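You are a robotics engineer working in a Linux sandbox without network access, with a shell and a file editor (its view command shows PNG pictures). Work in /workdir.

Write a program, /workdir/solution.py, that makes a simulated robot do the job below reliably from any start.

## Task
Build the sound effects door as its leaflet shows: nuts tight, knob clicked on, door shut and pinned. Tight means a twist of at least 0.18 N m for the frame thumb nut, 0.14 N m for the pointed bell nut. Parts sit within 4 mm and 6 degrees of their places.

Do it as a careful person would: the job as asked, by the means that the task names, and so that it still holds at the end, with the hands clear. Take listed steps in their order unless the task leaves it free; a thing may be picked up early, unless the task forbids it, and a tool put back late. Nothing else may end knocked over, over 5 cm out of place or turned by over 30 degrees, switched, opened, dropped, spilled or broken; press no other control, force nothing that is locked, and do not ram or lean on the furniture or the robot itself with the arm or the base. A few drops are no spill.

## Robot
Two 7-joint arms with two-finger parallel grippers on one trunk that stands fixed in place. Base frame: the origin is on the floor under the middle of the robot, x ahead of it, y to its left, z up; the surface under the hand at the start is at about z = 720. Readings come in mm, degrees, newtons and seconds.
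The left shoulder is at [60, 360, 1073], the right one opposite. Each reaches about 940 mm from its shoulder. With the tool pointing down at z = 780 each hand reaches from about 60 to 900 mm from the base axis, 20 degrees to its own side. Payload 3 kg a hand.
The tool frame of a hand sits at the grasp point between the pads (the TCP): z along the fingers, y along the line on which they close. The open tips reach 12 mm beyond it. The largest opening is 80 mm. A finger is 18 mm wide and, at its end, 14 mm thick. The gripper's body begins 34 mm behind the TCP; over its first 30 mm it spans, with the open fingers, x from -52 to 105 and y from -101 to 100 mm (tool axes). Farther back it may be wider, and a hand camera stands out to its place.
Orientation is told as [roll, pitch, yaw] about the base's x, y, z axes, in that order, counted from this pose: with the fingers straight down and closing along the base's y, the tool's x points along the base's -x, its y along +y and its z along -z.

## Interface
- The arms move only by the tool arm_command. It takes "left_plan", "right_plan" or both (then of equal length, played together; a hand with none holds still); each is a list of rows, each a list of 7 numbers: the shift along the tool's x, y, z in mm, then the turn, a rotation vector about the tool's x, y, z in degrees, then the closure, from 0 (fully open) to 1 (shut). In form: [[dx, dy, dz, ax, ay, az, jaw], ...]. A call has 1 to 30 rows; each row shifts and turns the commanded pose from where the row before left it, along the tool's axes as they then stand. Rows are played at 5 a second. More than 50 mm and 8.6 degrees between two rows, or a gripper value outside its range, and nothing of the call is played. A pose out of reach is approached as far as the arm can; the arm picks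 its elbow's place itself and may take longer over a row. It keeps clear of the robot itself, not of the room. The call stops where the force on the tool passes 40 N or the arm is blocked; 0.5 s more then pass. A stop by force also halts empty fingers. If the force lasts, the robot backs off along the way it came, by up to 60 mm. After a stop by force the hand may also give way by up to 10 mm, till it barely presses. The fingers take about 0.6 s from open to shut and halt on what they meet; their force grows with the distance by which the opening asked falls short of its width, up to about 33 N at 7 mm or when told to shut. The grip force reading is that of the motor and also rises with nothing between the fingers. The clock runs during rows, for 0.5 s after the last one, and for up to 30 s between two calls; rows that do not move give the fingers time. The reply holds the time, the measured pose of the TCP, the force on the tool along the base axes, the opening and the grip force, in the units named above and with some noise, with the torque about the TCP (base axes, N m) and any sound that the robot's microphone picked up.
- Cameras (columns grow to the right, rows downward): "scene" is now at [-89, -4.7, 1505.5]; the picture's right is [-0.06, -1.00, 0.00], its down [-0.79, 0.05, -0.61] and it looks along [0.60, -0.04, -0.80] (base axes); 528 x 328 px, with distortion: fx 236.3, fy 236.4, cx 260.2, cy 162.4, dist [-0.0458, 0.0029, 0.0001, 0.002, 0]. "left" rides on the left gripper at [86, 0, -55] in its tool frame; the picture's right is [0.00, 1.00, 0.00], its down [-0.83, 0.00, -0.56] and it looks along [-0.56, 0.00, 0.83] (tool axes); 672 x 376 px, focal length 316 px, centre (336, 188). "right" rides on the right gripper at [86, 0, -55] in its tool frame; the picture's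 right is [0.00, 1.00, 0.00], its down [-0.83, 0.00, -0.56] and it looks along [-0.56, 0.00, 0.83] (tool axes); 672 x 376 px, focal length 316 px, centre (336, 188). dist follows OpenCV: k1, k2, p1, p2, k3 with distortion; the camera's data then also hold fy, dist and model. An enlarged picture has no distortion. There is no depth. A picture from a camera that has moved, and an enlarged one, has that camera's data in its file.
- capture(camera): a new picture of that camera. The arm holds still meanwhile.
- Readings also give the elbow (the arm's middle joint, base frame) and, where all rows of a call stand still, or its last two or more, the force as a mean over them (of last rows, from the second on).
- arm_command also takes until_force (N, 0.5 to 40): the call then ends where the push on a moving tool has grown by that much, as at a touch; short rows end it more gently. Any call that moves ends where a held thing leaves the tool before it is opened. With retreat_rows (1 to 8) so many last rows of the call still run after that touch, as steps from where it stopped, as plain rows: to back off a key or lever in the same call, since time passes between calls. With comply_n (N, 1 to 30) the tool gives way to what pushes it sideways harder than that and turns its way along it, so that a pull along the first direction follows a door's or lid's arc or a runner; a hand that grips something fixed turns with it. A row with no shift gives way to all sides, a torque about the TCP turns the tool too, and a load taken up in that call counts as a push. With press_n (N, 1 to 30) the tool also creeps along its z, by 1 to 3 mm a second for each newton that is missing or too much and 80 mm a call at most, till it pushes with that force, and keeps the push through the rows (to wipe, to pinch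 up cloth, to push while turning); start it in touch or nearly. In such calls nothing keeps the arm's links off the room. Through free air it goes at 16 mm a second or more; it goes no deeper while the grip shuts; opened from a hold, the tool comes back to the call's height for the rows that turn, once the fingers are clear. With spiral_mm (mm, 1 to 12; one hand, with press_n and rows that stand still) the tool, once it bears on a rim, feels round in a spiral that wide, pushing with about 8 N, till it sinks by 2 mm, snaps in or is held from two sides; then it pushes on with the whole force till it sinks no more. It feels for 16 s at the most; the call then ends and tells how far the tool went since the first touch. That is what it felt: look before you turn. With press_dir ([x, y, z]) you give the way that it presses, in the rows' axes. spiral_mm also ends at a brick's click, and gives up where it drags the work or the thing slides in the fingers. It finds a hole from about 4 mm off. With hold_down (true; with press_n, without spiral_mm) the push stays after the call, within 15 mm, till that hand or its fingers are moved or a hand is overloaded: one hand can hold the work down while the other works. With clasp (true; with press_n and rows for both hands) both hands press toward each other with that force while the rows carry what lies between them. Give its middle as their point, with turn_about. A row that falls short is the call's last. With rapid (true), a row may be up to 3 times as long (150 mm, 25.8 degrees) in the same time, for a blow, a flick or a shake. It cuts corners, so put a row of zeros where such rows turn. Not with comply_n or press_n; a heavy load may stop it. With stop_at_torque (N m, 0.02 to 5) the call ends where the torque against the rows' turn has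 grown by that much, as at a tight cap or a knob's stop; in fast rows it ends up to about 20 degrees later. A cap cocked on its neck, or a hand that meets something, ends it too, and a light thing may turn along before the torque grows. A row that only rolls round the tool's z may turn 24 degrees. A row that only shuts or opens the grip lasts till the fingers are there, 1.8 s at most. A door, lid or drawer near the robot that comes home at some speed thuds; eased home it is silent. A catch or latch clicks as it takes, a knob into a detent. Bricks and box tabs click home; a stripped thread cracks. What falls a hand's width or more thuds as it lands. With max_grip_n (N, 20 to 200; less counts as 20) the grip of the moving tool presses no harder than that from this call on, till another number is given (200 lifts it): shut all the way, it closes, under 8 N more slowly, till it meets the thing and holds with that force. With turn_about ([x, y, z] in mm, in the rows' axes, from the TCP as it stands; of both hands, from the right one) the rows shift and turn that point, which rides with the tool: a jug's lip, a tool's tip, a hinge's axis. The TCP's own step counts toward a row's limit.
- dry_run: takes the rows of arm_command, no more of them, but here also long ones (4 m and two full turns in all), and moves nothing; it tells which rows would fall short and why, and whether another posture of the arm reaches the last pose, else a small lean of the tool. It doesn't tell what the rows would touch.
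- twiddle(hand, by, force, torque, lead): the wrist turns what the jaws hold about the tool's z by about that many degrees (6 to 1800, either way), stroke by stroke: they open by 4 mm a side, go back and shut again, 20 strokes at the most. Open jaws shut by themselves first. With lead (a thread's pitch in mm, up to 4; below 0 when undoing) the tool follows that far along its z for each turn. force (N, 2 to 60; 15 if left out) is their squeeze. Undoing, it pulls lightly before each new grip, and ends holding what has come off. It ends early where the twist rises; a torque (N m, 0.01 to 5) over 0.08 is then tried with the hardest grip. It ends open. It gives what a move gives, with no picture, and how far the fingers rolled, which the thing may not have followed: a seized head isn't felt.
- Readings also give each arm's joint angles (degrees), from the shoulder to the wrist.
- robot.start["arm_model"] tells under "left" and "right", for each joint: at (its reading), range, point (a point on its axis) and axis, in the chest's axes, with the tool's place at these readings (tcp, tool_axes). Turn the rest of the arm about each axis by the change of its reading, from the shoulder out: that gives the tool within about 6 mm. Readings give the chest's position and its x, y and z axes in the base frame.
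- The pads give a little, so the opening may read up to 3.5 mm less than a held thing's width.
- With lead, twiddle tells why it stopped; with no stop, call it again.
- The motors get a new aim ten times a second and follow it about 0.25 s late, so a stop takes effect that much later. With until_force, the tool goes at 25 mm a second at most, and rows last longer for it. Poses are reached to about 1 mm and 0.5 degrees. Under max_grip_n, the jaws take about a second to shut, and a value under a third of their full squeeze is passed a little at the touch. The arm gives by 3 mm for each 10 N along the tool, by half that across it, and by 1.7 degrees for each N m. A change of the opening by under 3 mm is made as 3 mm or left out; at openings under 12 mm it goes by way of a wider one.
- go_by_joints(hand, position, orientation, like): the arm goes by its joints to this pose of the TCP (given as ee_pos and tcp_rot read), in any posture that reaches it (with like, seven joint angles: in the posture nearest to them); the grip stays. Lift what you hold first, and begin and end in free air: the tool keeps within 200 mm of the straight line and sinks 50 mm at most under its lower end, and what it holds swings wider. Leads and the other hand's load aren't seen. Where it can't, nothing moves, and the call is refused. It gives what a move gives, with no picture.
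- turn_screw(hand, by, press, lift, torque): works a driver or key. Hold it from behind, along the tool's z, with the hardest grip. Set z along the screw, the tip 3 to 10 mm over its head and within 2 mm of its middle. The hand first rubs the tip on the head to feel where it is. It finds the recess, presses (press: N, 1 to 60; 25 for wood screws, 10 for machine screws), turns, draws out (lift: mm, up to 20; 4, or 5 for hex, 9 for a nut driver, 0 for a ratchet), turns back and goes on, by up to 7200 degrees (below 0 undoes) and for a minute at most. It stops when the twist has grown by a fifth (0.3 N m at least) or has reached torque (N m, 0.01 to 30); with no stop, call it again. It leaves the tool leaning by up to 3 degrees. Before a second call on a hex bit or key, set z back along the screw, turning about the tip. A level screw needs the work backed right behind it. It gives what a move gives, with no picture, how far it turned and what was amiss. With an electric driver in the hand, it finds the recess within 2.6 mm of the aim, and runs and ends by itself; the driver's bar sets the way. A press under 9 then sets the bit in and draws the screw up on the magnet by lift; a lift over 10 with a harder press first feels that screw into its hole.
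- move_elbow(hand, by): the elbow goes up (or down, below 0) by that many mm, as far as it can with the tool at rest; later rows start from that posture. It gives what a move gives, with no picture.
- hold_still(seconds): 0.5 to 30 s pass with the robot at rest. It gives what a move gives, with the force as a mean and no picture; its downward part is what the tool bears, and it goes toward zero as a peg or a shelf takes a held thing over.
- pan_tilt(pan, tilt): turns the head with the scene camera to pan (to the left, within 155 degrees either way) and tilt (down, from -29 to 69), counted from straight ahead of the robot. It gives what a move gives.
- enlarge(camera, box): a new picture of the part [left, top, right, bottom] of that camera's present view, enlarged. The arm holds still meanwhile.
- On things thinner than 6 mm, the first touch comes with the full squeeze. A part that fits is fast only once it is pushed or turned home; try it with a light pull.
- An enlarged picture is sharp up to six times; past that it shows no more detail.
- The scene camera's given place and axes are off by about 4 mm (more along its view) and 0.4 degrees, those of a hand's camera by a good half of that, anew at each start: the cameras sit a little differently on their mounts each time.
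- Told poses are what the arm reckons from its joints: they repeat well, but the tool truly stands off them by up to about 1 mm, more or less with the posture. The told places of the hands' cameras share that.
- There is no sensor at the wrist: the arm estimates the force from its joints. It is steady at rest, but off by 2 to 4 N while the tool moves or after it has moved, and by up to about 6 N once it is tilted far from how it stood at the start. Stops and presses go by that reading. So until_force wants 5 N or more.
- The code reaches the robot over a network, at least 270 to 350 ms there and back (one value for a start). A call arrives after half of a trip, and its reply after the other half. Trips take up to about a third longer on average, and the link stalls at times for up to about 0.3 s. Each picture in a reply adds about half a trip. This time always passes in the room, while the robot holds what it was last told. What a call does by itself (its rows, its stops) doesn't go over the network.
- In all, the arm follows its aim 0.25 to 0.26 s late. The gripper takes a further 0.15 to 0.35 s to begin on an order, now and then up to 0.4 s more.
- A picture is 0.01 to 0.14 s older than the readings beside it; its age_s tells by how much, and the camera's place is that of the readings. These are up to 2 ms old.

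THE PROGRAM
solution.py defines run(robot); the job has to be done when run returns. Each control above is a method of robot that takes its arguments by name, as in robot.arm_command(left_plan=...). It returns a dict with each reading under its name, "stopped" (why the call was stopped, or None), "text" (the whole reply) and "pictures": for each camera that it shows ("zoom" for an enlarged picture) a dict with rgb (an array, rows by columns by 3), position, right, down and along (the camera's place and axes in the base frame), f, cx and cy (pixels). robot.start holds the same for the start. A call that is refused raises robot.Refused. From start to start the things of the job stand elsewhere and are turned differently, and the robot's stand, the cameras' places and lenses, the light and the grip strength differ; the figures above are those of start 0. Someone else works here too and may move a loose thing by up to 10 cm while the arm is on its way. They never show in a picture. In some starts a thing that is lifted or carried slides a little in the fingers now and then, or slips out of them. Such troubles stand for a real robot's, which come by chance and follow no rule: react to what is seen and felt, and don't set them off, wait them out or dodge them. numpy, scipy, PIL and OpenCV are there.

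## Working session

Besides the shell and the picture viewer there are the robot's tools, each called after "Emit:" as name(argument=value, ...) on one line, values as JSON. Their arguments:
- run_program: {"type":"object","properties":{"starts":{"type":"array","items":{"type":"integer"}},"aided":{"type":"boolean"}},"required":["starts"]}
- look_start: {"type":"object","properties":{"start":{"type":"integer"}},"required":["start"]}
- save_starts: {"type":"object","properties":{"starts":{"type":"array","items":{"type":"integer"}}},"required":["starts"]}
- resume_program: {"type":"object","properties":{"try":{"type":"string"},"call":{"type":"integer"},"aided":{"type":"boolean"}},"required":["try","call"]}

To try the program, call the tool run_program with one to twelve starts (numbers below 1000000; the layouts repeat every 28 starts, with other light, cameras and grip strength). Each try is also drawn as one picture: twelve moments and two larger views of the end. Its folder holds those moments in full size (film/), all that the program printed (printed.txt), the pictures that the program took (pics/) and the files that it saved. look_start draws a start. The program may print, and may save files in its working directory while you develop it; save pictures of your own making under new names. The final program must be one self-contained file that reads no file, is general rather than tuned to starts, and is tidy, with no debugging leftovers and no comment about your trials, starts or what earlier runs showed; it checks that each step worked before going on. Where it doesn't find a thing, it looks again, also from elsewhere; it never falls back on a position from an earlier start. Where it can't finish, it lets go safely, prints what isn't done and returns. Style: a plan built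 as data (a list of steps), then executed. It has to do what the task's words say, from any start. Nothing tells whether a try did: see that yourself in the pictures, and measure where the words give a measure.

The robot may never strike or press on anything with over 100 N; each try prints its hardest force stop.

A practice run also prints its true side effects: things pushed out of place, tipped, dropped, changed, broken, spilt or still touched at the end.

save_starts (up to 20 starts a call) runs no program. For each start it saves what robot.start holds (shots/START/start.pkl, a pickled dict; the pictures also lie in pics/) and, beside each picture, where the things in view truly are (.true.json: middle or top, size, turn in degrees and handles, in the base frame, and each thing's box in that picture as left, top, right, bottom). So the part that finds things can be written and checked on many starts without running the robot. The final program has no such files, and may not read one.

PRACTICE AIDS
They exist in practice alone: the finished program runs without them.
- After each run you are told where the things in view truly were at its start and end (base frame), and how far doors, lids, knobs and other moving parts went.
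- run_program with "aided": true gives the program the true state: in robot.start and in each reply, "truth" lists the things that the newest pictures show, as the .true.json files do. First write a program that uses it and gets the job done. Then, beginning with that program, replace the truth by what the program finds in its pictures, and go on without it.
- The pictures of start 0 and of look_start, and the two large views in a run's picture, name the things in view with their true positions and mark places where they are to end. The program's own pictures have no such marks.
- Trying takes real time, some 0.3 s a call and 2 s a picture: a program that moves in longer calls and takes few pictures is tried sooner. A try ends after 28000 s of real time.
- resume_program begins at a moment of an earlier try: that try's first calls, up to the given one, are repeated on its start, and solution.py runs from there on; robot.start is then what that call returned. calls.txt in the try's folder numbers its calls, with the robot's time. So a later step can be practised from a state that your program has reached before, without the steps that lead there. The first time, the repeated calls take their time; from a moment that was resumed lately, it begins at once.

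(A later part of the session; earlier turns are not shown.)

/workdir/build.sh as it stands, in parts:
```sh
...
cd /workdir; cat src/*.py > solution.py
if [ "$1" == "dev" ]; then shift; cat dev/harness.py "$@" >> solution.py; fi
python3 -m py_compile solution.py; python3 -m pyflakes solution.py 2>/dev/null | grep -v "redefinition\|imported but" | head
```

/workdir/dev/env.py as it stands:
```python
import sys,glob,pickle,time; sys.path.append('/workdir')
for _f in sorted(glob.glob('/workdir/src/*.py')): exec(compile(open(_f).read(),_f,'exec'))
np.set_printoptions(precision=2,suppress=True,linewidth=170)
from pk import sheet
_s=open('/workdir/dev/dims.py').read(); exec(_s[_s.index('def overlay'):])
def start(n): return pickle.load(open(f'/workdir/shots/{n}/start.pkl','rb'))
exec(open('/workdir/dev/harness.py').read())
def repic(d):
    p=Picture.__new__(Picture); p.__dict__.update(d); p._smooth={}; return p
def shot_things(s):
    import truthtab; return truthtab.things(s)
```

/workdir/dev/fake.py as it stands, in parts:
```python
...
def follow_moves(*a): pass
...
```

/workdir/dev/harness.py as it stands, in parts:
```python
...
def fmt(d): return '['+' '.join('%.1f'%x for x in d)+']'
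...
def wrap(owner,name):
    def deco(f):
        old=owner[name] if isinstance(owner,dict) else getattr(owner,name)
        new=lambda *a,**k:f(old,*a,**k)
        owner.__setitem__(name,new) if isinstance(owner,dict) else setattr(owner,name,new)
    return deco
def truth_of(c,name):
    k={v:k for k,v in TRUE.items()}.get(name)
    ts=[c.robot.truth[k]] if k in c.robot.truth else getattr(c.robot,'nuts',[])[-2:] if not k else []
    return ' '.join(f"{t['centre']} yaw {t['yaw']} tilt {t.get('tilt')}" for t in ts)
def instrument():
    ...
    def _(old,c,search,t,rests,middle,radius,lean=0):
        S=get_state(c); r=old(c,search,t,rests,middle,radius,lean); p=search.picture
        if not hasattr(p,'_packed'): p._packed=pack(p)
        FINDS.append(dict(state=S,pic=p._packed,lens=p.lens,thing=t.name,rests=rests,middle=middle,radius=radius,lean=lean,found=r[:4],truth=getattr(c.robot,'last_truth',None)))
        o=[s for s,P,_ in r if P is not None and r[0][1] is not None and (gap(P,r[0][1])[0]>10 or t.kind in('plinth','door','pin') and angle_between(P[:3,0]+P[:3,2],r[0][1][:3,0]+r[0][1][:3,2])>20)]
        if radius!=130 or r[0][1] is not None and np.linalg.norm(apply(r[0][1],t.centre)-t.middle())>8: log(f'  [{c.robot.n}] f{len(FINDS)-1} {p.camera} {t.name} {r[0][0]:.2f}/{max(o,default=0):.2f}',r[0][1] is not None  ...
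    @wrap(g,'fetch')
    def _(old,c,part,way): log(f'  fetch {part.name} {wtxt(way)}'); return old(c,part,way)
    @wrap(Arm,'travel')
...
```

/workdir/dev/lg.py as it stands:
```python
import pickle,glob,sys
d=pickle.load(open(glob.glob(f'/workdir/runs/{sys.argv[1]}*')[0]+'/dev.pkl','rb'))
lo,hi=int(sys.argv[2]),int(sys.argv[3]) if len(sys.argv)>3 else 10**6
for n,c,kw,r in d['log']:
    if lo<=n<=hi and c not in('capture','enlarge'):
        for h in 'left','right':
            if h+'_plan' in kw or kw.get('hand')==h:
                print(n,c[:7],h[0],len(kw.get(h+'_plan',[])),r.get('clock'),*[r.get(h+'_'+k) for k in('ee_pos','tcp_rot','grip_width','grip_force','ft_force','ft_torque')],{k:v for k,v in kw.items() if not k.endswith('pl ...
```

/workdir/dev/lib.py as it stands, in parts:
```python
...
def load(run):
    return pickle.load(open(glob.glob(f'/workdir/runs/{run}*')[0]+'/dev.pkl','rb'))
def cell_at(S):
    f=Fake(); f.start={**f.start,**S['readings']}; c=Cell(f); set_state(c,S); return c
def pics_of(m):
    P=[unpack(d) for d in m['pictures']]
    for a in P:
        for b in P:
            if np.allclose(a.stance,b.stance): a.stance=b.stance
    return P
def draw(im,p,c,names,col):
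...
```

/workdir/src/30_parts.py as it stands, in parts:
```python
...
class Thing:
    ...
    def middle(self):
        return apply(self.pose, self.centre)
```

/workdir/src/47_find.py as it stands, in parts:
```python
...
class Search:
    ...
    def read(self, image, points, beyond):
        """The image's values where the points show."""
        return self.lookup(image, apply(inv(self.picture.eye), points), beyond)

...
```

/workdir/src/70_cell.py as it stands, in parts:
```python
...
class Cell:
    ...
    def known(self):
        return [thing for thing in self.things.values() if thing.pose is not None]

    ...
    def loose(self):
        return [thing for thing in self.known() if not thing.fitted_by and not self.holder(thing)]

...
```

Emit:
run_program(starts=[16,22,19,15,17,21,1,12,26,27], aided=true)

```text
start 16: the program ran to its end; ended at 311 s after 121 calls; force stops 0; side effects: none; picture: runs/030_start16/film.png
truly, at the start (base frame, mm): door plinth middle [631.0, 137.0, 740.0], turned 38.0 degrees; hinge post middle [745.0, 288.0, 741.0], turned -131.0 degrees; latch post middle [429.0, -8.0, 745.0], turned -152.0 degrees; small door middle [584.0, -98.0, 806.0], turned -118.0 degrees; lintel middle [491.0, 53.0, 746.0], turned -45.0 degrees; bell dome middle [718.0, 17.0, 729.0], turned -32.0 degrees; locking pin middle [711.0, 399.0, 727.0], turned 58.0 degrees; china door knob middle [879.0, 197.0, 733.0], turned 66.0 degrees; frame thumb nut middle [573.0, 230.0, 727.0], turned 34.0 degrees; frame thumb nut middle [578.0, 352.0, 727.0], turned -37.0 degrees; pointed bell nut middle [539.0, 307.0, 731.0], turned 4.0 degrees; door leaflet middle [857.0, -105.0, 853.0], turned -143.0 degrees; slotted door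 rest middle [594.0, -102.0, 732.0], turned -118.0 degrees; pin block middle [788.0, 117.0, 735.0], turned -135.0 degrees
truly, at the end (base frame, mm): door plinth middle [631.0, 137.0, 740.0], turned 38.0 degrees; hinge post middle [745.0, 288.0, 741.0], turned -131.0 degrees; latch post middle [429.0, -8.0, 745.0], turned -152.0 degrees; small door middle [584.0, -98.0, 806.0], turned -118.0 degrees; lintel middle [491.0, 53.0, 746.0], turned -45.0 degrees; bell dome middle [718.0, 17.0, 729.0], turned -32.0 degrees; locking pin middle [514.0, -52.0, 727.0], turned 60.0 degrees; china door knob middle [466.0, 224.0, 733.0], turned -144.0 degrees; frame thumb nut middle [573.0, 230.0, 727.0], turned 34.0 degrees; frame thumb nut middle [578.0, 352.0, 727.0], turned -37.0 degrees; pointed bell nut middle [539.0, 307.0, 731.0], turned 4.0 degrees; pin block middle [788.0, 117.0, 735.0], turned -135.0 degrees; slotted door rest middle [594.0, -102.0, 732.0], turned -118.0 degrees; door leaflet middle [857.0, -105.0, 853.0], turned -143.0 degrees
[97] Trouble with the step 'stand the hinge post in its socket': the hinge post is not where it was.
Traceback (most recent call last):
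  File "solution.py", line 2883, in _
    mark(c,f'recover {c.robot.n}'); return old(c,*a,**k)

start 22: the program ran to its end; ended at 1106 s after 401 calls; force stops 0; side effects: none; picture: runs/030_start22/film.png
truly, at the start (base frame, mm): door plinth middle [633.0, 104.0, 740.0], turned -128.0 degrees; hinge post middle [750.0, 261.0, 741.0], turned -151.0 degrees; latch post middle [420.0, -27.0, 745.0], turned -133.0 degrees; small door middle [575.0, -186.0, 806.0], turned -134.0 degrees; lintel middle [506.0, -11.0, 746.0], turned -36.0 degrees; bell dome middle [899.0, 161.0, 729.0], turned -172.0 degrees; locking pin middle [753.0, -18.0, 727.0], turned 117.0 degrees; china door knob middle [438.0, 126.0, 733.0], turned -113.0 degrees; frame thumb nut middle [572.0, 214.0, 727.0], turned 130.0 degrees; frame thumb nut middle [386.0, -74.0, 727.0], turned -32.0 degrees; pointed bell nut middle [700.0, -82.0, 731.0], turned 59.0 degrees; slotted door rest middle [584.0, -192.0, 732.0], turned -134.0 degrees; pin block middle [788.0, 46.0, 735.0], turned -135.0 degrees; yellow jumper plug middle [962.0, 254.0, 727.0], turned -135.0 degrees
truly, at the end (base frame, mm): door plinth middle [633.0, 104.0, 740.0], turned -128.0 degrees; hinge post middle [683.0, 154.0, 842.0], turned -127.0 degrees; latch post middle [597.0, 49.0, 841.0], turned -128.0 degrees; small door middle [630.0, 105.0, 842.0], turned -128.0 degrees; lintel middle [647.0, 95.0, 951.0], turned 53.0 degrees; bell dome middle [616.0, 300.0, 729.0], turned 57.0 degrees; locking pin middle [584.0, 59.0, 859.0], turned 13.0 degrees; china door knob middle [604.0, 89.0, 821.0], turned -128.0 degrees; frame thumb nut middle [572.0, 215.0, 727.0], turned 108.0 degrees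; frame thumb nut middle [688.0, 150.0, 950.0], turned 57.0 degrees; pointed bell nut middle [542.0, -126.0, 731.0], turned 119.0 degrees
truly, parts that move: brown master mailer left inner wall turns from 90 (shut) to 0 (open) degrees: 0 at the start, 0 to 0 on the way, 0 at the end
[389] Trouble with the step 'tighten a thumb nut on the latch post': the left arm was stopped: stopped in row 7 (left hand): the held thing left the t
Traceback (most recent call last):
  File "solution.py", line 2883, in _
    mark(c,f'recover {c.robot.n}'); return old(c,*a,**k)

start 19: the program ran to its end; ended at 742 s after 295 calls; force stops 1, the hardest at 40 N; side effects: fx knob is still touched; picture: runs/030_start19/film.png
truly, at the start (base frame, mm): door plinth middle [660.0, 119.0, 740.0], turned -130.0 degrees; hinge post middle [810.0, 209.0, 741.0], turned -138.0 degrees; latch post middle [452.0, -36.0, 745.0], turned -126.0 degrees; small door middle [590.0, -134.0, 806.0], turned -132.0 degrees; lintel middle [532.0, 26.0, 746.0], turned -48.0 degrees; bell dome middle [772.0, 37.0, 729.0], turned -127.0 degrees; locking pin middle [702.0, -11.0, 727.0], turned -71.0 degrees; china door knob middle [927.0, 265.0, 733.0], turned -109.0 degrees; frame thumb nut middle [537.0, 214.0, 727.0], turned 38.0 degrees; frame thumb nut middle [693.0, 305.0, 727.0], turned -150.0 degrees; pointed bell nut middle [737.0, -55.0, 731.0], turned 114.0 degrees; slotted door rest middle [599.0, -140.0, 732.0], turned -132.0 degrees
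truly, at the end (base frame, mm): door plinth middle [660.0, 119.0, 740.0], turned -130.0 degrees; hinge post middle [712.0, 165.0, 842.0], turned -130.0 degrees; latch post middle [622.0, 65.0, 842.0], turned -130.0 degrees; small door middle [656.0, 119.0, 841.0], turned -131.0 degrees; lintel middle [532.0, 26.0, 746.0], turned -48.0 degrees; bell dome middle [716.0, -200.0, 729.0], turned -37.0 degrees; locking pin middle [702.0, -11.0, 727.0], turned -71.0 degrees; china door knob middle [403.0, 480.0, 1110.0], turned 82.0 degrees; frame thumb nut middle [537.0, 214.0, 727.0], turned 38.0 degrees; frame thumb nut middle [693.0, 305.0, 727.0], turned -150.0 degrees; pointed bell nut middle [490.0, -1.0, 731.0], turned -157.0 degrees
[279] Trouble with the step 'click the knob on': the left arm was stopped: stopped (left hand): the force on the tool passed its limit at 40 N (the re
Traceback (most recent call last):
  File "solution.py", line 2883, in _
    mark(c,f'recover {c.robot.n}'); return old(c,*a,**k)

start 15: the program ran to its end; ended at 290 s after 112 calls; force stops 0; side effects: fx latch post is still touched; picture: runs/030_start15/film.png
truly, at the start (base frame, mm): door plinth middle [680.0, 40.0, 740.0], turned -135.0 degrees; hinge post middle [760.0, 192.0, 741.0], turned -135.0 degrees; latch post middle [481.0, -120.0, 745.0], turned -152.0 degrees; small door middle [625.0, -225.0, 806.0], turned -142.0 degrees; lintel middle [543.0, -56.0, 746.0], turned -43.0 degrees; bell dome middle [777.0, 265.0, 729.0], turned -38.0 degrees; locking pin middle [537.0, 52.0, 727.0], turned -8.0 degrees; china door knob middle [552.0, 185.0, 733.0], turned -153.0 degrees; frame thumb nut middle [494.0, 105.0, 727.0], turned 137.0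 degrees; frame thumb nut middle [631.0, 229.0, 727.0], turned 142.0 degrees; pointed bell nut middle [610.0, 155.0, 731.0], turned 158.0 degrees; slotted door rest middle [633.0, -233.0, 732.0], turned -142.0 degrees; pin block middle [824.0, 11.0, 735.0], turned -135.0 degrees; door leaflet middle [954.0, -95.0, 853.0], turned -145.0 degrees
truly, at the end (base frame, mm): door plinth middle [680.0, 40.0, 740.0], turned -135.0 degrees; hinge post middle [737.0, 83.0, 842.0], turned -136.0 degrees; latch post middle [500.0, 484.0, 1117.0], turned -90.0 degrees; small door middle [625.0, -225.0, 806.0], turned -142.0 degrees; lintel middle [505.0, -17.0, 746.0], turned -43.0 degrees; bell dome middle [777.0, 265.0, 729.0], turned -38.0 degrees; locking pin middle [537.0, 52.0, 727.0], turned -8.0 degrees; china door knob middle [552.0, 185.0, 733.0], turned -153.0 degrees; frame thumb nut middle [494.0, 105.0, 727.0], turned 137.0 degrees; frame thumb nut middle [631.0, 229.0, 727.0], turned 142.0 degrees; pointed bell nut middle [610.0, 155.0, 731.0], turned 158.0 degrees
[98] Trouble with the step 'stand the latch post in its socket': the right hand does not see the latch post.
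Traceback (most recent call last):
  File "solution.py", line 2883, in _
    mark(c,f'recover {c.robot.n}'); return old(c,*a,**k)

start 17: the program ran to its end; ended at 1762 s after 535 calls; force stops 0; side effects: none; picture: runs/030_start17/film.png
truly, at the start (base frame, mm): door plinth middle [641.0, 94.0, 740.0], turned -131.0 degrees; hinge post middle [713.0, 267.0, 741.0], turned -145.0 degrees; latch post middle [422.0, -37.0, 745.0], turned -133.0 degrees; small door middle [543.0, -165.0, 806.0], turned -128.0 degrees; lintel middle [438.0, 41.0, 746.0], turned 138.0 degrees; bell dome middle [854.0, 141.0, 729.0], turned -7.0 degrees; locking pin middle [686.0, -117.0, 727.0], turned 162.0 degrees; china door knob middle [588.0, 247.0, 733.0], turned 135.0 degrees; frame thumb nut middle [530.0, 179.0, 727.0], turned -153.0 degrees; frame thumb nut middle [807.0, 292.0, 727.0], turned 174.0 degrees; pointed bell nut middle [714.0, -49.0, 731.0], turned -126.0 degrees; slotted door rest middle [553.0, -171.0, 732.0], turned -128.0 degrees
truly, at the end (base frame, mm): door plinth middle [641.0, 94.0, 740.0], turned -131.0 degrees; hinge post middle [693.0, 141.0, 842.0], turned -131.0 degrees; latch post middle [602.0, 42.0, 842.0], turned -131.0 degrees; small door middle [636.0, 95.0, 842.0], turned -132.0 degrees; lintel middle [653.0, 84.0, 951.0], turned -131.0 degrees; bell dome middle [654.0, 84.0, 957.0], turned -19.0 degrees; locking pin middle [588.0, 53.0, 859.0], turned -162.0 degrees; china door knob middle [610.0, 81.0, 821.0], turned 48.0 degrees; frame thumb nut middle [698.0, 136.0, 950.0], turned -96.0 degrees; frame thumb nut middle [607.0, 31.0, 950.0], turned -137.0 degrees; pointed bell nut middle [653.0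, 84.0, 978.0], turned 170.0 degrees
[535] The door is built, shut and pinned.

start 21: the program ran to its end; ended at 280 s after 109 calls; force stops 0; side effects: fx hinge post is still touched; picture: runs/030_start21/film.png
truly, at the start (base frame, mm): door plinth middle [639.0, 163.0, 740.0], turned 124.0 degrees; hinge post middle [728.0, 369.0, 741.0], turned -132.0 degrees; latch post middle [403.0, 73.0, 745.0], turned -131.0 degrees; small door middle [554.0, -34.0, 806.0], turned -116.0 degrees; lintel middle [492.0, 124.0, 746.0], turned -49.0 degrees; bell dome middle [746.0, 249.0, 729.0], turned -151.0 degrees; locking pin middle [587.0, 351.0, 727.0], turned -147.0 degrees; china door knob middle [478.0, 317.0, 733.0], turned -92.0 degrees; frame thumb nut middle [567.0, 412.0, 727.0], turned 21.0 degrees; frame thumb nut middle [722.0, 510.0, 727.0], turned 176.0 degrees; pointed bell nut middle [630.0, 401.0, 731.0], turned -138.0 degrees; slotted door rest middle [565.0, -37.0, 732.0], turned -116.0 degrees
truly, at the end (base frame, mm): door plinth middle [670.0, 167.0, 740.0], turned 120.0 degrees; hinge post middle [449.0, -480.0, 1067.0], turned -90.0 degrees; latch post middle [403.0, 73.0, 745.0], turned -131.0 degrees; small door middle [554.0, -34.0, 806.0], turned -116.0 degrees; lintel middle [492.0, 124.0, 746.0], turned -49.0 degrees; bell dome middle [746.0, 249.0, 729.0], turned -151.0 degrees; locking pin middle [587.0, 351.0, 727.0], turned -147.0 degrees; china door knob middle [478.0, 317.0, 733.0], turned -92.0 degrees; frame thumb nut middle [567.0, 412.0, 727.0], turned 21.0 degrees; frame thumb nut middle [722.0, 510.0, 727.0], turned 176.0 degrees; pointed bell nut middle [630.0, 401.0, 731.0], turned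 -138.0 degrees; pin block middle [788.0, 188.0, 735.0], turned -135.0 degrees; slotted door rest middle [565.0, -37.0, 732.0], turned -116.0 degrees; door leaflet middle [903.0, 50.0, 853.0], turned -141.0 degrees
[81] Trouble with the step 'stand the hinge post in its socket': the plinth is not where it should be.
Traceback (most recent call last):
  File "solution.py", line 2883, in _
    mark(c,f'recover {c.robot.n}'); return old(c,*a,**k)

start 1: the program ran to its end; ended at 382 s after 145 calls; force stops 0; side effects: fx hinge post is still touched; picture: runs/030_start1/film.png
truly, at the start (base frame, mm): door plinth middle [669.0, 280.0, 740.0], turned 48.0 degrees; hinge post middle [745.0, 464.0, 741.0], turned -131.0 degrees; latch post middle [462.0, 130.0, 745.0], turned -138.0 degrees; small door middle [569.0, 9.0, 806.0], turned -134.0 degrees; lintel middle [527.0, 159.0, 746.0], turned -45.0 degrees; bell dome middle [885.0, 297.0, 729.0], turned 46.0 degrees; locking pin middle [523.0, 273.0, 727.0], turned -70.0 degrees; china door knob middle [941.0, 389.0, 733.0], turned -36.0 degrees; frame thumb nut middle [579.0, 335.0, 727.0], turned -129.0 degrees; frame thumb nut middle [723.0, 181.0, 727.0], turned -19.0 degrees; pointed bell nut middle [356.0, 104.0, 731.0], turned -42.0 degrees; slotted door rest middle [578.0, 3.0, 732.0], turned -134.0 degrees
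truly, at the end (base frame, mm): door plinth middle [669.0, 280.0, 740.0], turned 48.0 degrees; hinge post middle [653.0, 380.0, 1075.0], turned 90.0 degrees; latch post middle [462.0, 130.0, 745.0], turned -138.0 degrees; small door middle [569.0, 9.0, 806.0], turned -134.0 degrees; lintel middle [527.0, 159.0, 746.0], turned -45.0 degrees; bell dome middle [665.0, -75.0, 729.0], turned 166.0 degrees; locking pin middle [523.0, 273.0, 727.0], turned -70.0 degrees; frame thumb nut middle [579.0, 335.0, 727.0], turned -129.0 degrees; frame thumb nut middle [665.0, 50.0, 727.0], turned -20.0 degrees; pointed bell nut middle [356.0, 104.0, 731.0], turned -42.0 degrees
  [130] REFUSED go_by_joints: it found no way there; nothing moved
[130] Trouble with the step 'stand the hinge post in its socket': go_by_joints was refused: it found no way there; nothing moved.
Traceback (most recent call last):
  File "solution.py", line 2883, in _
    mark(c,f'recover {c.robot.n}'); return old(c,*a,**k)

start 12: the program ran to its end; ended at 833 s after 307 calls; force stops 0; side effects: fx pin is still touched; picture: runs/030_start12/film.png
truly, at the start (base frame, mm): door plinth middle [738.0, 28.0, 740.0], turned -137.0 degrees; hinge post middle [890.0, 200.0, 741.0], turned -118.0 degrees; latch post middle [506.0, -54.0, 745.0], turned -131.0 degrees; small door middle [689.0, -209.0, 806.0], turned -142.0 degrees; lintel middle [590.0, -46.0, 746.0], turned -41.0 degrees; bell dome middle [841.0, -65.0, 729.0], turned 134.0 degrees; locking pin middle [590.0, 88.0, 727.0], turned 17.0 degrees; china door knob middle [627.0, 155.0, 733.0], turned -9.0 degrees; frame thumb nut middle [747.0, 273.0, 727.0], turned -174.0 degrees; frame thumb nut middle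 [536.0, -169.0, 727.0], turned -57.0 degrees; pointed bell nut middle [658.0, 113.0, 731.0], turned 29.0 degrees; slotted door rest middle [697.0, -216.0, 732.0], turned -142.0 degrees
truly, at the end (base frame, mm): door plinth middle [738.0, 28.0, 740.0], turned -137.0 degrees; hinge post middle [795.0, 68.0, 842.0], turned -137.0 degrees; latch post middle [694.0, -21.0, 842.0], turned -137.0 degrees; small door middle [735.0, 28.0, 841.0], turned -136.0 degrees; lintel middle [620.0, -92.0, 746.0], turned -40.0 degrees; bell dome middle [540.0, 75.0, 729.0], turned 44.0 degrees; locking pin middle [414.0, -480.0, 1114.0], turned -90.0 degrees; china door knob middle [707.0, 16.0, 820.0], turned -136.0 degrees; frame thumb nut middle [747.0, 273.0, 727.0], turned -174.0 degrees; frame thumb nut middle [536.0, -169.0, 727.0], turned -57.0 degrees; pointed bell nut middle [658.0, 113.0, 731.0], turned 29.0 degrees
[290] Trouble with the step 'pin the door': the pin does not go into the hasp.
Traceback (most recent call last):
  File "solution.py", line 2883, in _
    mark(c,f'recover {c.robot.n}'); return old(c,*a,**k)

start 26: the program ran to its end; ended at 746 s after 316 calls; force stops 0; side effects: none; picture: runs/030_start26/film.png
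truly, at the start (base frame, mm): door plinth middle [616.0, -34.0, 740.0], turned -134.0 degrees; hinge post middle [688.0, 171.0, 741.0], turned -140.0 degrees; latch post middle [421.0, -212.0, 745.0], turned -143.0 degrees; small door middle [570.0, -309.0, 806.0], turned -140.0 degrees; lintel middle [459.0, -104.0, 746.0], turned -39.0 degrees; bell dome middle [712.0, -154.0, 729.0], turned 92.0 degrees; locking pin middle [563.0, -191.0, 727.0], turned 73.0 degrees; china door knob middle [450.0, -12.0, 733.0], turned -170.0 degrees; frame thumb nut middle [826.0, 56.0, 727.0], turned -68.0 degrees; frame thumb nut middle [583.0, 109.0, 727.0], turned 72.0 degrees; pointed bell nut middle [483.0, 26.0, 731.0], turned -156.0 degrees; slotted door rest middle [579.0, -316.0, 732.0], turned -140.0 degrees; pin block middle [753.0, -60.0, 735.0], turned -135.0 degrees
truly, at the end (base frame, mm): door plinth middle [616.0, -34.0, 740.0], turned -134.0 degrees; hinge post middle [671.0, 8.0, 842.0], turned -134.0 degrees; latch post middle [574.0, -85.0, 842.0], turned -135.0 degrees; small door middle [612.0, -34.0, 841.0], turned -134.0 degrees; lintel middle [384.0, -60.0, 746.0], turned -39.0 degrees; bell dome middle [712.0, -154.0, 729.0], turned 92.0 degrees; locking pin middle [562.0, -74.0, 858.0], turned 52.0 degrees; china door knob middle [585.0, -47.0, 820.0], turned 46.0 degrees; frame thumb nut middle [541.0, -252.0, 727.0], turned -98.0 degrees; frame thumb nut middle [583.0, 109.0, 727.0], turned 72.0 degrees; pointed bell nut middle [483.0, 26.0, 731.0], turned -156.0 degrees
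[304] Trouble with the step 'lay the lintel on the posts': the lintel is not where it was.
Traceback (most recent call last):
  File "solution.py", line 2883, in _
    mark(c,f'recover {c.robot.n}'); return old(c,*a,**k)

start 27: the program ran to its end; ended at 204 s after 78 calls; force stops 0; side effects: none; picture: runs/030_start27/film.png
truly, at the start (base frame, mm): door plinth middle [635.0, 56.0, 740.0], turned 135.0 degrees; hinge post middle [792.0, 242.0, 741.0], turned -143.0 degrees; latch post middle [448.0, -22.0, 745.0], turned -123.0 degrees; small door middle [601.0, -131.0, 806.0], turned -125.0 degrees; lintel middle [533.0, 13.0, 746.0], turned -40.0 degrees; bell dome middle [683.0, 219.0, 729.0], turned -19.0 degrees; locking pin middle [736.0, 184.0, 727.0], turned 128.0 degrees; china door knob middle [533.0, 197.0, 733.0], turned 146.0 degrees; frame thumb nut middle [906.0, 280.0, 727.0], turned -103.0 degrees; frame thumb nut middle [452.0, 123.0, 727.0], turned 57.0 degrees; pointed bell nut middle [654.0, 315.0, 731.0], turned 177.0 degrees; slotted door rest middle [611.0, -136.0, 732.0], turned -125.0 degrees; pin block middle [824.0, 81.0, 735.0], turned -135.0 degrees; door leaflet middle [945.0, -35.0, 853.0], turned -144.0 degrees
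truly, at the end (base frame, mm): door plinth middle [635.0, 56.0, 740.0], turned 135.0 degrees; hinge post middle [792.0, 242.0, 741.0], turned -143.0 degrees; latch post middle [448.0, -22.0, 745.0], turned -123.0 degrees; small door middle [601.0, -131.0, 806.0], turned -125.0 degrees; lintel middle [533.0, 13.0, 746.0], turned -40.0 degrees; bell dome middle [683.0, 219.0, 729.0], turned -19.0 degrees; china door knob middle [533.0, 197.0, 733.0], turned 146.0 degrees; frame thumb nut middle [850.0, 358.0, 727.0], turned -80.0 degrees; frame thumb nut middle [452.0, 123.0, 727.0], turned 57.0 degrees; pointed bell nut middle [654.0, 315.0, 731.0], turned 177.0 degrees
[66] Trouble with the step 'tighten a thumb nut on the latch post': the left arm was stopped: stopped in row 20 (left hand): the held thing left the t
Traceback (most recent call last):
  File "solution.py", line 2883, in _
    mark(c,f'recover {c.robot.n}'); return old(c,*a,**k)
```

```bash
cd /workdir && tail -14 runs/030_start27/log.txt | cut -c1-220; tail -12 runs/030_start21/log.txt | cut -c1-250
```

```text
  [78] m2 s1 plinth 0.94 
Traceback (most recent call last):
  File "solution.py", line 2883, in _
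    mark(c,f'recover {c.robot.n}'); return old(c,*a,**k)
                                           ~~~^^^^^^^^^^
  File "solution.py", line 2693, in recover
    follow_moves(cell, overview)
    ~~~~~~~~~~~~^^^^^^^^^^^^^^^^
  File "solution.py", line 2084, in follow_moves
    unmoved = [score for score, pose, _ in found[:-1] if np.linalg.norm(apply(pose, thing.centre) - thing.middle()) < 8]
                                           ~~~~~^^^^^
TypeError: 'NoneType' object is not subscriptable

== end call 78 t=200 cpu=102 mem=419
  File "solution.py", line 2883, in _
    mark(c,f'recover {c.robot.n}'); return old(c,*a,**k)
                                           ~~~^^^^^^^^^^
  File "solution.py", line 2693, in recover
    follow_moves(cell, overview)
    ~~~~~~~~~~~~^^^^^^^^^^^^^^^^
  File "solution.py", line 2084, in follow_moves
    unmoved = [score for score, pose, _ in found[:-1] if np.linalg.norm(apply(pose, thing.centre) - thing.middle()) < 8]
                                           ~~~~~^^^^^
TypeError: 'NoneType' object is not subscriptable

== end call 109 t=279 cpu=89 mem=419
```

```bash
cd /workdir && python3 - <<'E'
h=open('dev/harness.py').read()
h=h.replace("truth_of(c,t.name)); return r\n    @wrap(g,'fetch')","truth_of(c,t.name))\n        return r\n    @wrap(g,'fetch')")
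open('dev/harness.py','w').write(h)
E
grep -n -A2 "radius!=130" dev/harness.py | cut -c1-80; cat > dev/fm.py <<'E'
exec(open('/workdir/dev/lib.py').read())
for run in sys.argv[1:]:
    D=load(run); ids=[i for i,m in enumerate(D['meas']) if m['pictures'][0]['camera']=='scene']
    for i in ids[:1]+ids[1:][-1:]:
        m=D['meas'][i]; c=cell_at(m['after']); before={t:t.middle() for t in c.loose()}; t0=time.process_time()
        follow_moves(c,pics_of(m)[0]); print(run,i,[(t.name,fmt(b),fmt(t.middle())) for t,b in before.items() if np.linalg.norm(b-t.middle())>1],'%.0fs'%(time.process_time()-t0),flush=True)
E
(OMP_NUM_THREADS=1 python3 dev/fm.py 029_start22 029_start19 029_start14 029_start20 029_start23 029_start25 027_start9 027_start3 > /tmp/fa.txt 2>&1 &  OMP_NUM_THREADS=1 python3 dev/fm.py 030_start{16,22,19,15,21,12,26,27} > /tmp/fb.txt 2>&1; wait); cat /tmp/fa.txt /tmp/fb.txt
```

```text
110:        if radius!=130 or r[0][1] is not None and np.linalg.norm(apply(r[0][
111-        return r
112-    @wrap(g,'fetch')
029_start22 1 [('hinge post', '[746.0 267.4 737.1]', '[798.4 266.2 737.1]')] 6s
029_start22 91 [] 2s
029_start19 5 [('dome', '[772.0 37.0 729.4]', '[756.1 11.3 729.0]')] 6s
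029_start19 50 [] 2s
029_start14 1 [('pin', '[701.8 13.6 726.7]', '[656.9 -41.9 726.7]'), ('first nut', '[835.5 326.4 727.6]', '[823.6 322.3 727.9]')] 6s
029_start14 68 [] 1s
029_start20 48 [] 1s
029_start20 58 [] 1s
029_start23 36 [] 2s
029_start25 38 [] 1s
029_start25 50 [] 1s
027_start9 6 [] 6s
027_start9 12 [] 7s
027_start3 30 [('lintel', '[493.5 55.5 732.8]', '[507.9 28.8 733.3]')] 2s
027_start3 70 [] 1s
030_start16 9 [('bell nut', '[531.1 308.6 731.4]', '[530.5 316.7 731.5]'), ('dome', '[714.4 19.6 729.5]', '[712.6 29.1 729.6]'), ('knob', '[465.6 224.3 737.5]', '[458.2 233.5 737.3]'), ('pin', '[517.9 -54.0 726.7]', '[513.2 -43.9 726.5]'), ('second nut', '[574.1 352.1 727.6]', '[569.8 361.3 727.5]')] 5s
030_start22 48 [] 1s
030_start19 39 [] 2s
030_start15 10 [('lintel', '[544.7 -57.6 732.8]', '[505.9 -18.8 732.9]')] 5s
030_start21 7 [] 6s
030_start12 38 [('lintel', '[589.0 -45.5 732.8]', '[619.0 -92.3 732.7]')] 1s
030_start26 40 [] 1s
030_start27 2 [('pin', '[737.0 178.4 726.7]', '[741.8 188.5 726.4]')] 7s
```

```bash
cd /workdir && for s in 19 15 12; do echo "--- $s"; grep -B14 -A3 "Trouble" runs/030_start$s/log.txt | tail -18 | cut -c1-260; done; echo; sed -n '/^lenses/,/Traceback/p' runs/030_start1/log.txt | cut -c1-200; python3 dev/lg.py 030_start19 268 281 | cut -c1-200
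```

```text
--- 19
== fit door call 228 t=608 cpu=164 mem=419
  fetch door r15@149 0.2
  [231] m31 r1 door 0.88 [-0.1 -2.5 -0.0 0.1 0.1 0.3] 
  [236] m32 r1 door* 0.82 
  [240] m33 r2 door* 0.86 
  [253] m34 r9 door* 0.86 
  height -0.3
  [264] m35 r6 door 0.87 [0.5 0.5 -1.1 0.3 0.6 0.1] 
  seat error [-1.0 2.2 -0.2 -0.0 0.3 2.0] [656.0, 119.0, 841.0] yaw -131.0 tilt 90
== fit knob call 265 t=679 cpu=171 mem=419
  fetch knob l25 1.8
  [271] m36 l2 knob 1.00 [-1.1 -0.5 0.0 -0.0 -0.0 -0.0] 
  [277] m37 l2 knob* 0.85 [0.2 0.1 0.5 0.3 1.2 0.1] 
  [279] go_by_joints left F=[-1.2, 5.4, 9.1] z=785.6 w=25.1 stopped=stopped (left hand): the force on the tool passed its limit at 40 N (the readings are from after the stop); th
[279] Trouble with the step 'click the knob on': the left arm was stopped: stopped (left hand): the force on the tool passed its limit at 40 N (the readings are from after the stop); the commanded pose is now the measured one.
== recover 279 call 279 t=721 cpu=177 mem=419
  [282] m38 l2 knob* 0.91 
  [295] m39 s1 plinth 0.95 
--- 15
  [57] m0 l1 hinge post 0.92 [-2.1 -0.1 -1.7 -0.0 -0.0 -0.0] 
  [62] m1 l1 hinge post* 0.98 [-0.7 -0.0 1.4 -0.4 0.8 0.1] 
  [68] m2 l2 hinge post* 0.99 
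  [77] m3 l5 hinge post* 0.87 [-1.5 -0.4 0.7 -0.1 -0.7 0.3] 
  [79] arm_command left F=[-0.1, 4.8, 4.5] z=907.9 w=27.9 stopped=
  height -0.2
  [84] m4 l3 hinge post 0.92 
  seat error [-0.1 -0.1 -0.4 -0.2 0.0 -0.1] [737.0, 83.0, 842.0] yaw -136.0 tilt 0
== fit latch post call 85 t=237 cpu=112 mem=418
  fetch latch post l90@-17>r45@153 1.5
  [88] m5 l1 latch post 0.95 [-1.2 -0.2 -2.8 -0.0 0.1 0.0] 
  [93] m6 l1 latch post* 0.96 
  [95] m7 l1 latch post* 1.00 [-0.1 0.0 0.0 0.0 2.1 -0.3] 
  [98] m8 r1 latch post* 0.47 UNSEEN
[98] Trouble with the step 'stand the latch post in its socket': the right hand does not see the latch post.
== recover 98 call 98 t=270 cpu=114 mem=418
  [100] m9 l1 latch post* 1.00 
  [112] m10 s1 plinth 0.98 
--- 12
  links clear 20.0 dev [ -6.   2.  12.  -1. -12.   3.   3.]
  height 2.8
  [251] arm_command left F=[-14.4, 9.0, 5.1] z=820.7 w=25.2 stopped= heard: snap
  [259] m32 l4 knob 0.94 | door 0.85 [-0.2 1.6 0.4 0.2 0.0 0.4] 
  seat error [-0.2 0.1 0.7 -0.1 0.1 109.9] [707.0, 16.0, 820.0] yaw -136.0 tilt 90
== shut door call 261 t=710 cpu=299 mem=419
== fit pin call 261 t=710 cpu=335 mem=419
  fetch pin r90 1.2
  [268] m33 r2 pin 0.91 
  [274] m34 r2 pin* 0.88 [-0.3 0.0 -0.7 -0.0 -1.0 -0.3] 
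  [279] m35 r2 pin* 0.81 [4.2 0.1 -0.9 -0.1 -9.0 0.5] 
  [287] m36 r5 pin* 0.67 [-1.9 -0.2 0.9 0.0 -0.9 -0.1] 
  [289] arm_command right F=[0.3, -3.2, 2.6] z=896.0 w=12.8 stopped=stopped in row 5 (right hand): the force on the tool changed by as much as was asked; the commanded pose now l
  height 26.6
[290] Trouble with the step 'pin the door': the pin does not go into the hasp.
== recover 290 call 290 t=807 cpu=358 mem=419
  [293] m37 r2 pin* 0.95 [-0.2 0.2 0.0 -0.0 1.7 -0.0] 
  [307] m38 s1 plinth 1.00 

lenses [0.4 0.2 -1.3 -0.2 -0.1 -0.1] [-0.2 -2.2 -6.4 -0.1 0.2 0.1] [-2.0 3.9 0.8 0.2 -0.1 0.3] clutter 2238
  fetch second nut l14 1.1
  [58] m0 l2 second nut 0.94 
  [64] m1 l2 second nut* 0.89 
  [67] m2 l2 second nut* 0.90 
  [69] arm_command left F=[0.8, -0.3, -0.6] z=736.8 w=24.7 stopped=stopped in row 8 (left hand): the force on the tool changed by as much as was asked; the commanded pose now li
  [73] m3 l2 second nut 0.95 [0.5 -1.1 0.1 0.0 -0.0 0.0] 
  fetch dome l35 1.5
  [78] m4 l2 dome 0.92 [1.1 1.4 0.2 -0.0 0.0 0.0] 
  [84] m5 l2 dome* 0.86 
  [88] m6 l2 dome* 0.88 
  [90] arm_command left F=[0.3, 1.0, -0.8] z=736.6 w=47.9 stopped=stopped in row 8 (left hand): the force on the tool changed by as much as was asked; the commanded pose now li
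  [94] m7 l2 dome 0.90 
== fit hinge post call 94 t=243 cpu=141 mem=419
  fetch hinge post l90@151>r120@-19>l45@153 2.7
  [97] m8 l1 hinge post 0.87 [1.0 -0.1 -1.3 0.0 0.1 -0.0] 
  [102] m9 l1 hinge post* 0.97 
  [104] m10 l1 hinge post* 0.97 
  [107] m11 r1 hinge post* 0.83 
  [114] m12 r1 hinge post* 0.88 [-0.1 -0.0 -0.3 0.6 2.0 -0.4] 
  [116] m13 r1 hinge post* 0.90 
  [119] m14 l1 hinge post* 0.68 
  [126] m15 l1 hinge post* 0.77 [-1.4 0.2 -4.2 -0.6 5.9 -0.4] 
  [130] REFUSED go_by_joints: it found no way there; nothing moved
[130] Trouble with the step 'stand the hinge post in its socket': go_by_joints was refused: it found no way there; nothing moved.
== recover 130 call 130 t=359 cpu=159 mem=419
  [132] m16 l1 hinge post* 0.97 [0.5 -0.2 -0.5 0.9 -1.5 0.8] 
  [145] m17 s1 plinth 0.99 
Traceback (most recent call last):
268 arm_com l 2 694.6 [330.4, 520.0, 1099.9] [-0.2, 0.4, 0.2] 35.6 0.0 [0.7, 0.1, 0.1] [-0.03, 0.07, 0.2] 
269 arm_com l 25 700.6 [465.4, 64.5, 812.7] [-0.3, 24.9, 29.8] 35.6 0.0 [1.1, -1.5, -0.1] [0.06, -0.03, -0.17] 
272 arm_com l 13 705.1 [447.9, 54.5, 765.9] [0.0, 25.4, 30.0] 35.6 0.0 [0.8, -1.2, 0.0] [0.14, 0.16, 0.09] {'until_force': 7}
273 arm_com l 7 707.4 [440.0, 49.2, 744.3] [0.2, 24.7, 30.0] 35.6 0.1 [0.7, -2.1, -1.0] [0.24, -0.12, -0.05] {'until_force': 7}
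274 arm_com l 2 709.0 [439.9, 49.1, 744.3] [0.2, 24.7, 30.0] 25.1 33.0 [0.9, -2.2, -1.0] [0.25, -0.12, -0.06] 
275 arm_com l 7 711.3 [439.0, 49.1, 799.4] [0.2, 24.6, 30.0] 25.1 33.2 [-1.0, -0.3, -2.1] [-0.17, -0.15, -0.04] 
278 arm_com l 30 719.5 [582.5, 145.2, 820.3] [-53.0, -52.2, 5.6] 25.1 33.1 [-0.3, 1.7, 0.2] [0.1, 0.24, -0.02] 
279 go_by_j l 0 721.3 [568.5, 129.7, 785.6] [-53.1, -52.0, -5.4] 25.1 33.2 [-1.2, 5.4, 9.1] [1.04, 1.03, -0.42] 
280 arm_com l 5 723.2 [568.5, 129.6, 785.8] [-53.1, -52.0, -5.4] 25.1 33.9 [0.5, 1.3, -0.5] [0.02, -0.04, 0.08] 
```

```bash
cd /workdir && sed -n '1,/Traceback/p' runs/030_start16/log.txt | cut -c1-170; python3 - <<'E'
exec(open('/workdir/dev/lib.py').read())
D=load('030_start16'); m=D['meas'][9]; c=cell_at(m['state']); p=pics_of(m)[0]; im=p.rgb.copy(); draw(im,p,c,[t.name for t in c.known()],(0,255,0)); cv2.imwrite('v/a.png',im[150:850,100:1400,::-1])
E
```

```text
  [12] f0 scene plinth 0.93/0.65 [627.3 145.0 739.9] [631.0, 137.0, 740.0] yaw 38.0 tilt 0
  [12] f1 scene door 0.92/0.00 [595.1 -90.5 805.7] [584.0, -98.0, 806.0] yaw -118.0 tilt 90
  [12] f2 scene hinge post 0.99/0.57 [735.5 303.5 737.0] [745.0, 288.0, 741.0] yaw -131.0 tilt 90
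  [12] f3 scene latch post 0.89/0.60 [425.2 3.7 734.9] [429.0, -8.0, 745.0] yaw -152.0 tilt 90
  [12] f4 scene lintel 0.95/0.48 [490.1 61.7 732.8] [491.0, 53.0, 746.0] yaw -45.0 tilt 0
  [12] f5 scene leaflet 0.62/0.60 [874.6 -108.1 847.4] [857.0, -105.0, 853.0] yaw -143.0 tilt 0
  [12] f6 scene pin block 0.99/0.00 [786.6 127.9 734.9] [788.0, 117.0, 735.0] yaw -135.0 tilt 0
  [12] f7 scene first nut 0.99/0.99 [570.5 239.7 727.7] [573.0, 230.0, 727.0] yaw 34.0 tilt 0 [578.0, 352.0, 727.0] yaw -37.0 tilt 0
  [12] f8 scene second nut 0.99/0.24 [574.5 361.4 727.6] [573.0, 230.0, 727.0] yaw 34.0 tilt 0 [578.0, 352.0, 727.0] yaw -37.0 tilt 0
  [12] f9 scene bell nut 1.00/0.45 [535.5 316.7 731.3] [539.0, 307.0, 731.0] yaw 4.0 tilt 0
  [12] f10 scene pin 0.90/0.62 [712.2 407.0 726.3] [711.0, 399.0, 727.0] yaw 58.0 tilt 90
  [12] f11 scene knob 1.00/0.51 [877.3 208.9 737.2] [879.0, 197.0, 733.0] yaw 66.0 tilt 0
  [12] f12 scene dome 0.86/0.38 [717.3 27.8 729.7] [718.0, 17.0, 729.0] yaw -32.0 tilt 0
  [14] f13 left plinth 0.97/0.35 [631.6 137.5 738.0] [631.0, 137.0, 740.0] yaw 38.0 tilt 0
  [32] f14 left first nut 0.76/0.46 [572.4 230.3 727.9] [573.0, 230.0, 727.0] yaw 34.0 tilt 0 [578.0, 352.0, 727.0] yaw -37.0 tilt 0
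  [34] f15 left second nut 0.98/0.41 [577.4 351.4 727.7] [573.0, 230.0, 727.0] yaw 34.0 tilt 0 [578.0, 352.0, 727.0] yaw -37.0 tilt 0
  [36] f16 left bell nut 0.90/0.00 [538.8 307.0 731.1] [539.0, 307.0, 731.0] yaw 4.0 tilt 0
  [38] f17 left pin 0.89/0.53 [716.4 395.5 726.5] [711.0, 399.0, 727.0] yaw 58.0 tilt 90
  [40] f18 left knob 1.00/0.00 [879.4 197.2 737.6] [879.0, 197.0, 733.0] yaw 66.0 tilt 0
  [42] f19 left dome 0.74/0.00 [718.0 17.0 729.6] [718.0, 17.0, 729.0] yaw -32.0 tilt 0
lenses [-1.0 0.5 -2.7 -0.1 -0.2 0.2] [1.1 2.6 0.2 -0.2 0.1 0.0] [-3.2 11.5 -2.0 0.5 0.0 0.1] clutter 2387
  fetch knob l25 0.4
  [59] m0 l2 knob 1.00 [-0.9 -1.7 0.1 0.0 0.0 -0.0] 
  [65] m1 l2 knob* 0.93 
  [69] m2 l2 knob* 0.93 [-0.2 0.0 -0.1 0.1 1.2 0.0] 
  [71] arm_command left F=[-1.4, 0.1, 0.7] z=744.0 w=25.2 stopped=stopped in row 8 (left hand): the force on the tool changed by as much as was asked; the commanded pose 
  [75] m3 l2 knob 1.00 
  fetch pin l90 0.8
  [79] m4 l2 pin 0.91 [0.0 0.5 4.5 1.1 -0.0 0.0] 
  [85] m5 l2 pin* 0.73 
  [88] m6 l2 pin* 0.82 [0.1 -0.5 0.1 0.1 -1.1 -1.1] 
  [90] arm_command left F=[-1.2, 0.6, 0.1] z=733.9 w=4.8 stopped=stopped in row 7 (left hand): the force on the tool changed by as much as was asked; the commanded pose n
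  [94] m7 l2 pin 0.93 [0.0 2.2 -1.4 0.5 -0.0 0.0] 
== fit hinge post call 94 t=267 cpu=133 mem=419
  fetch hinge post l90@75>r45@153 1.3
  [97] m8 l1 hinge post 0.56 UNSEEN
[97] Trouble with the step 'stand the hinge post in its socket': the hinge post is not where it was.
== recover 97 call 97 t=280 cpu=135 mem=419
  [108] m9 s1 plinth 0.44 UNSEEN
  [118] f20 scene plinth 0.97/0.80 [624.5 147.3 740.4] [631.0, 137.0, 740.0] yaw 38.0 tilt 0
  [121] f21 left plinth 0.98/0.71 [630.4 135.6 740.6] [631.0, 137.0, 740.0] yaw 38.0 tilt 0
Traceback (most recent call last):
```

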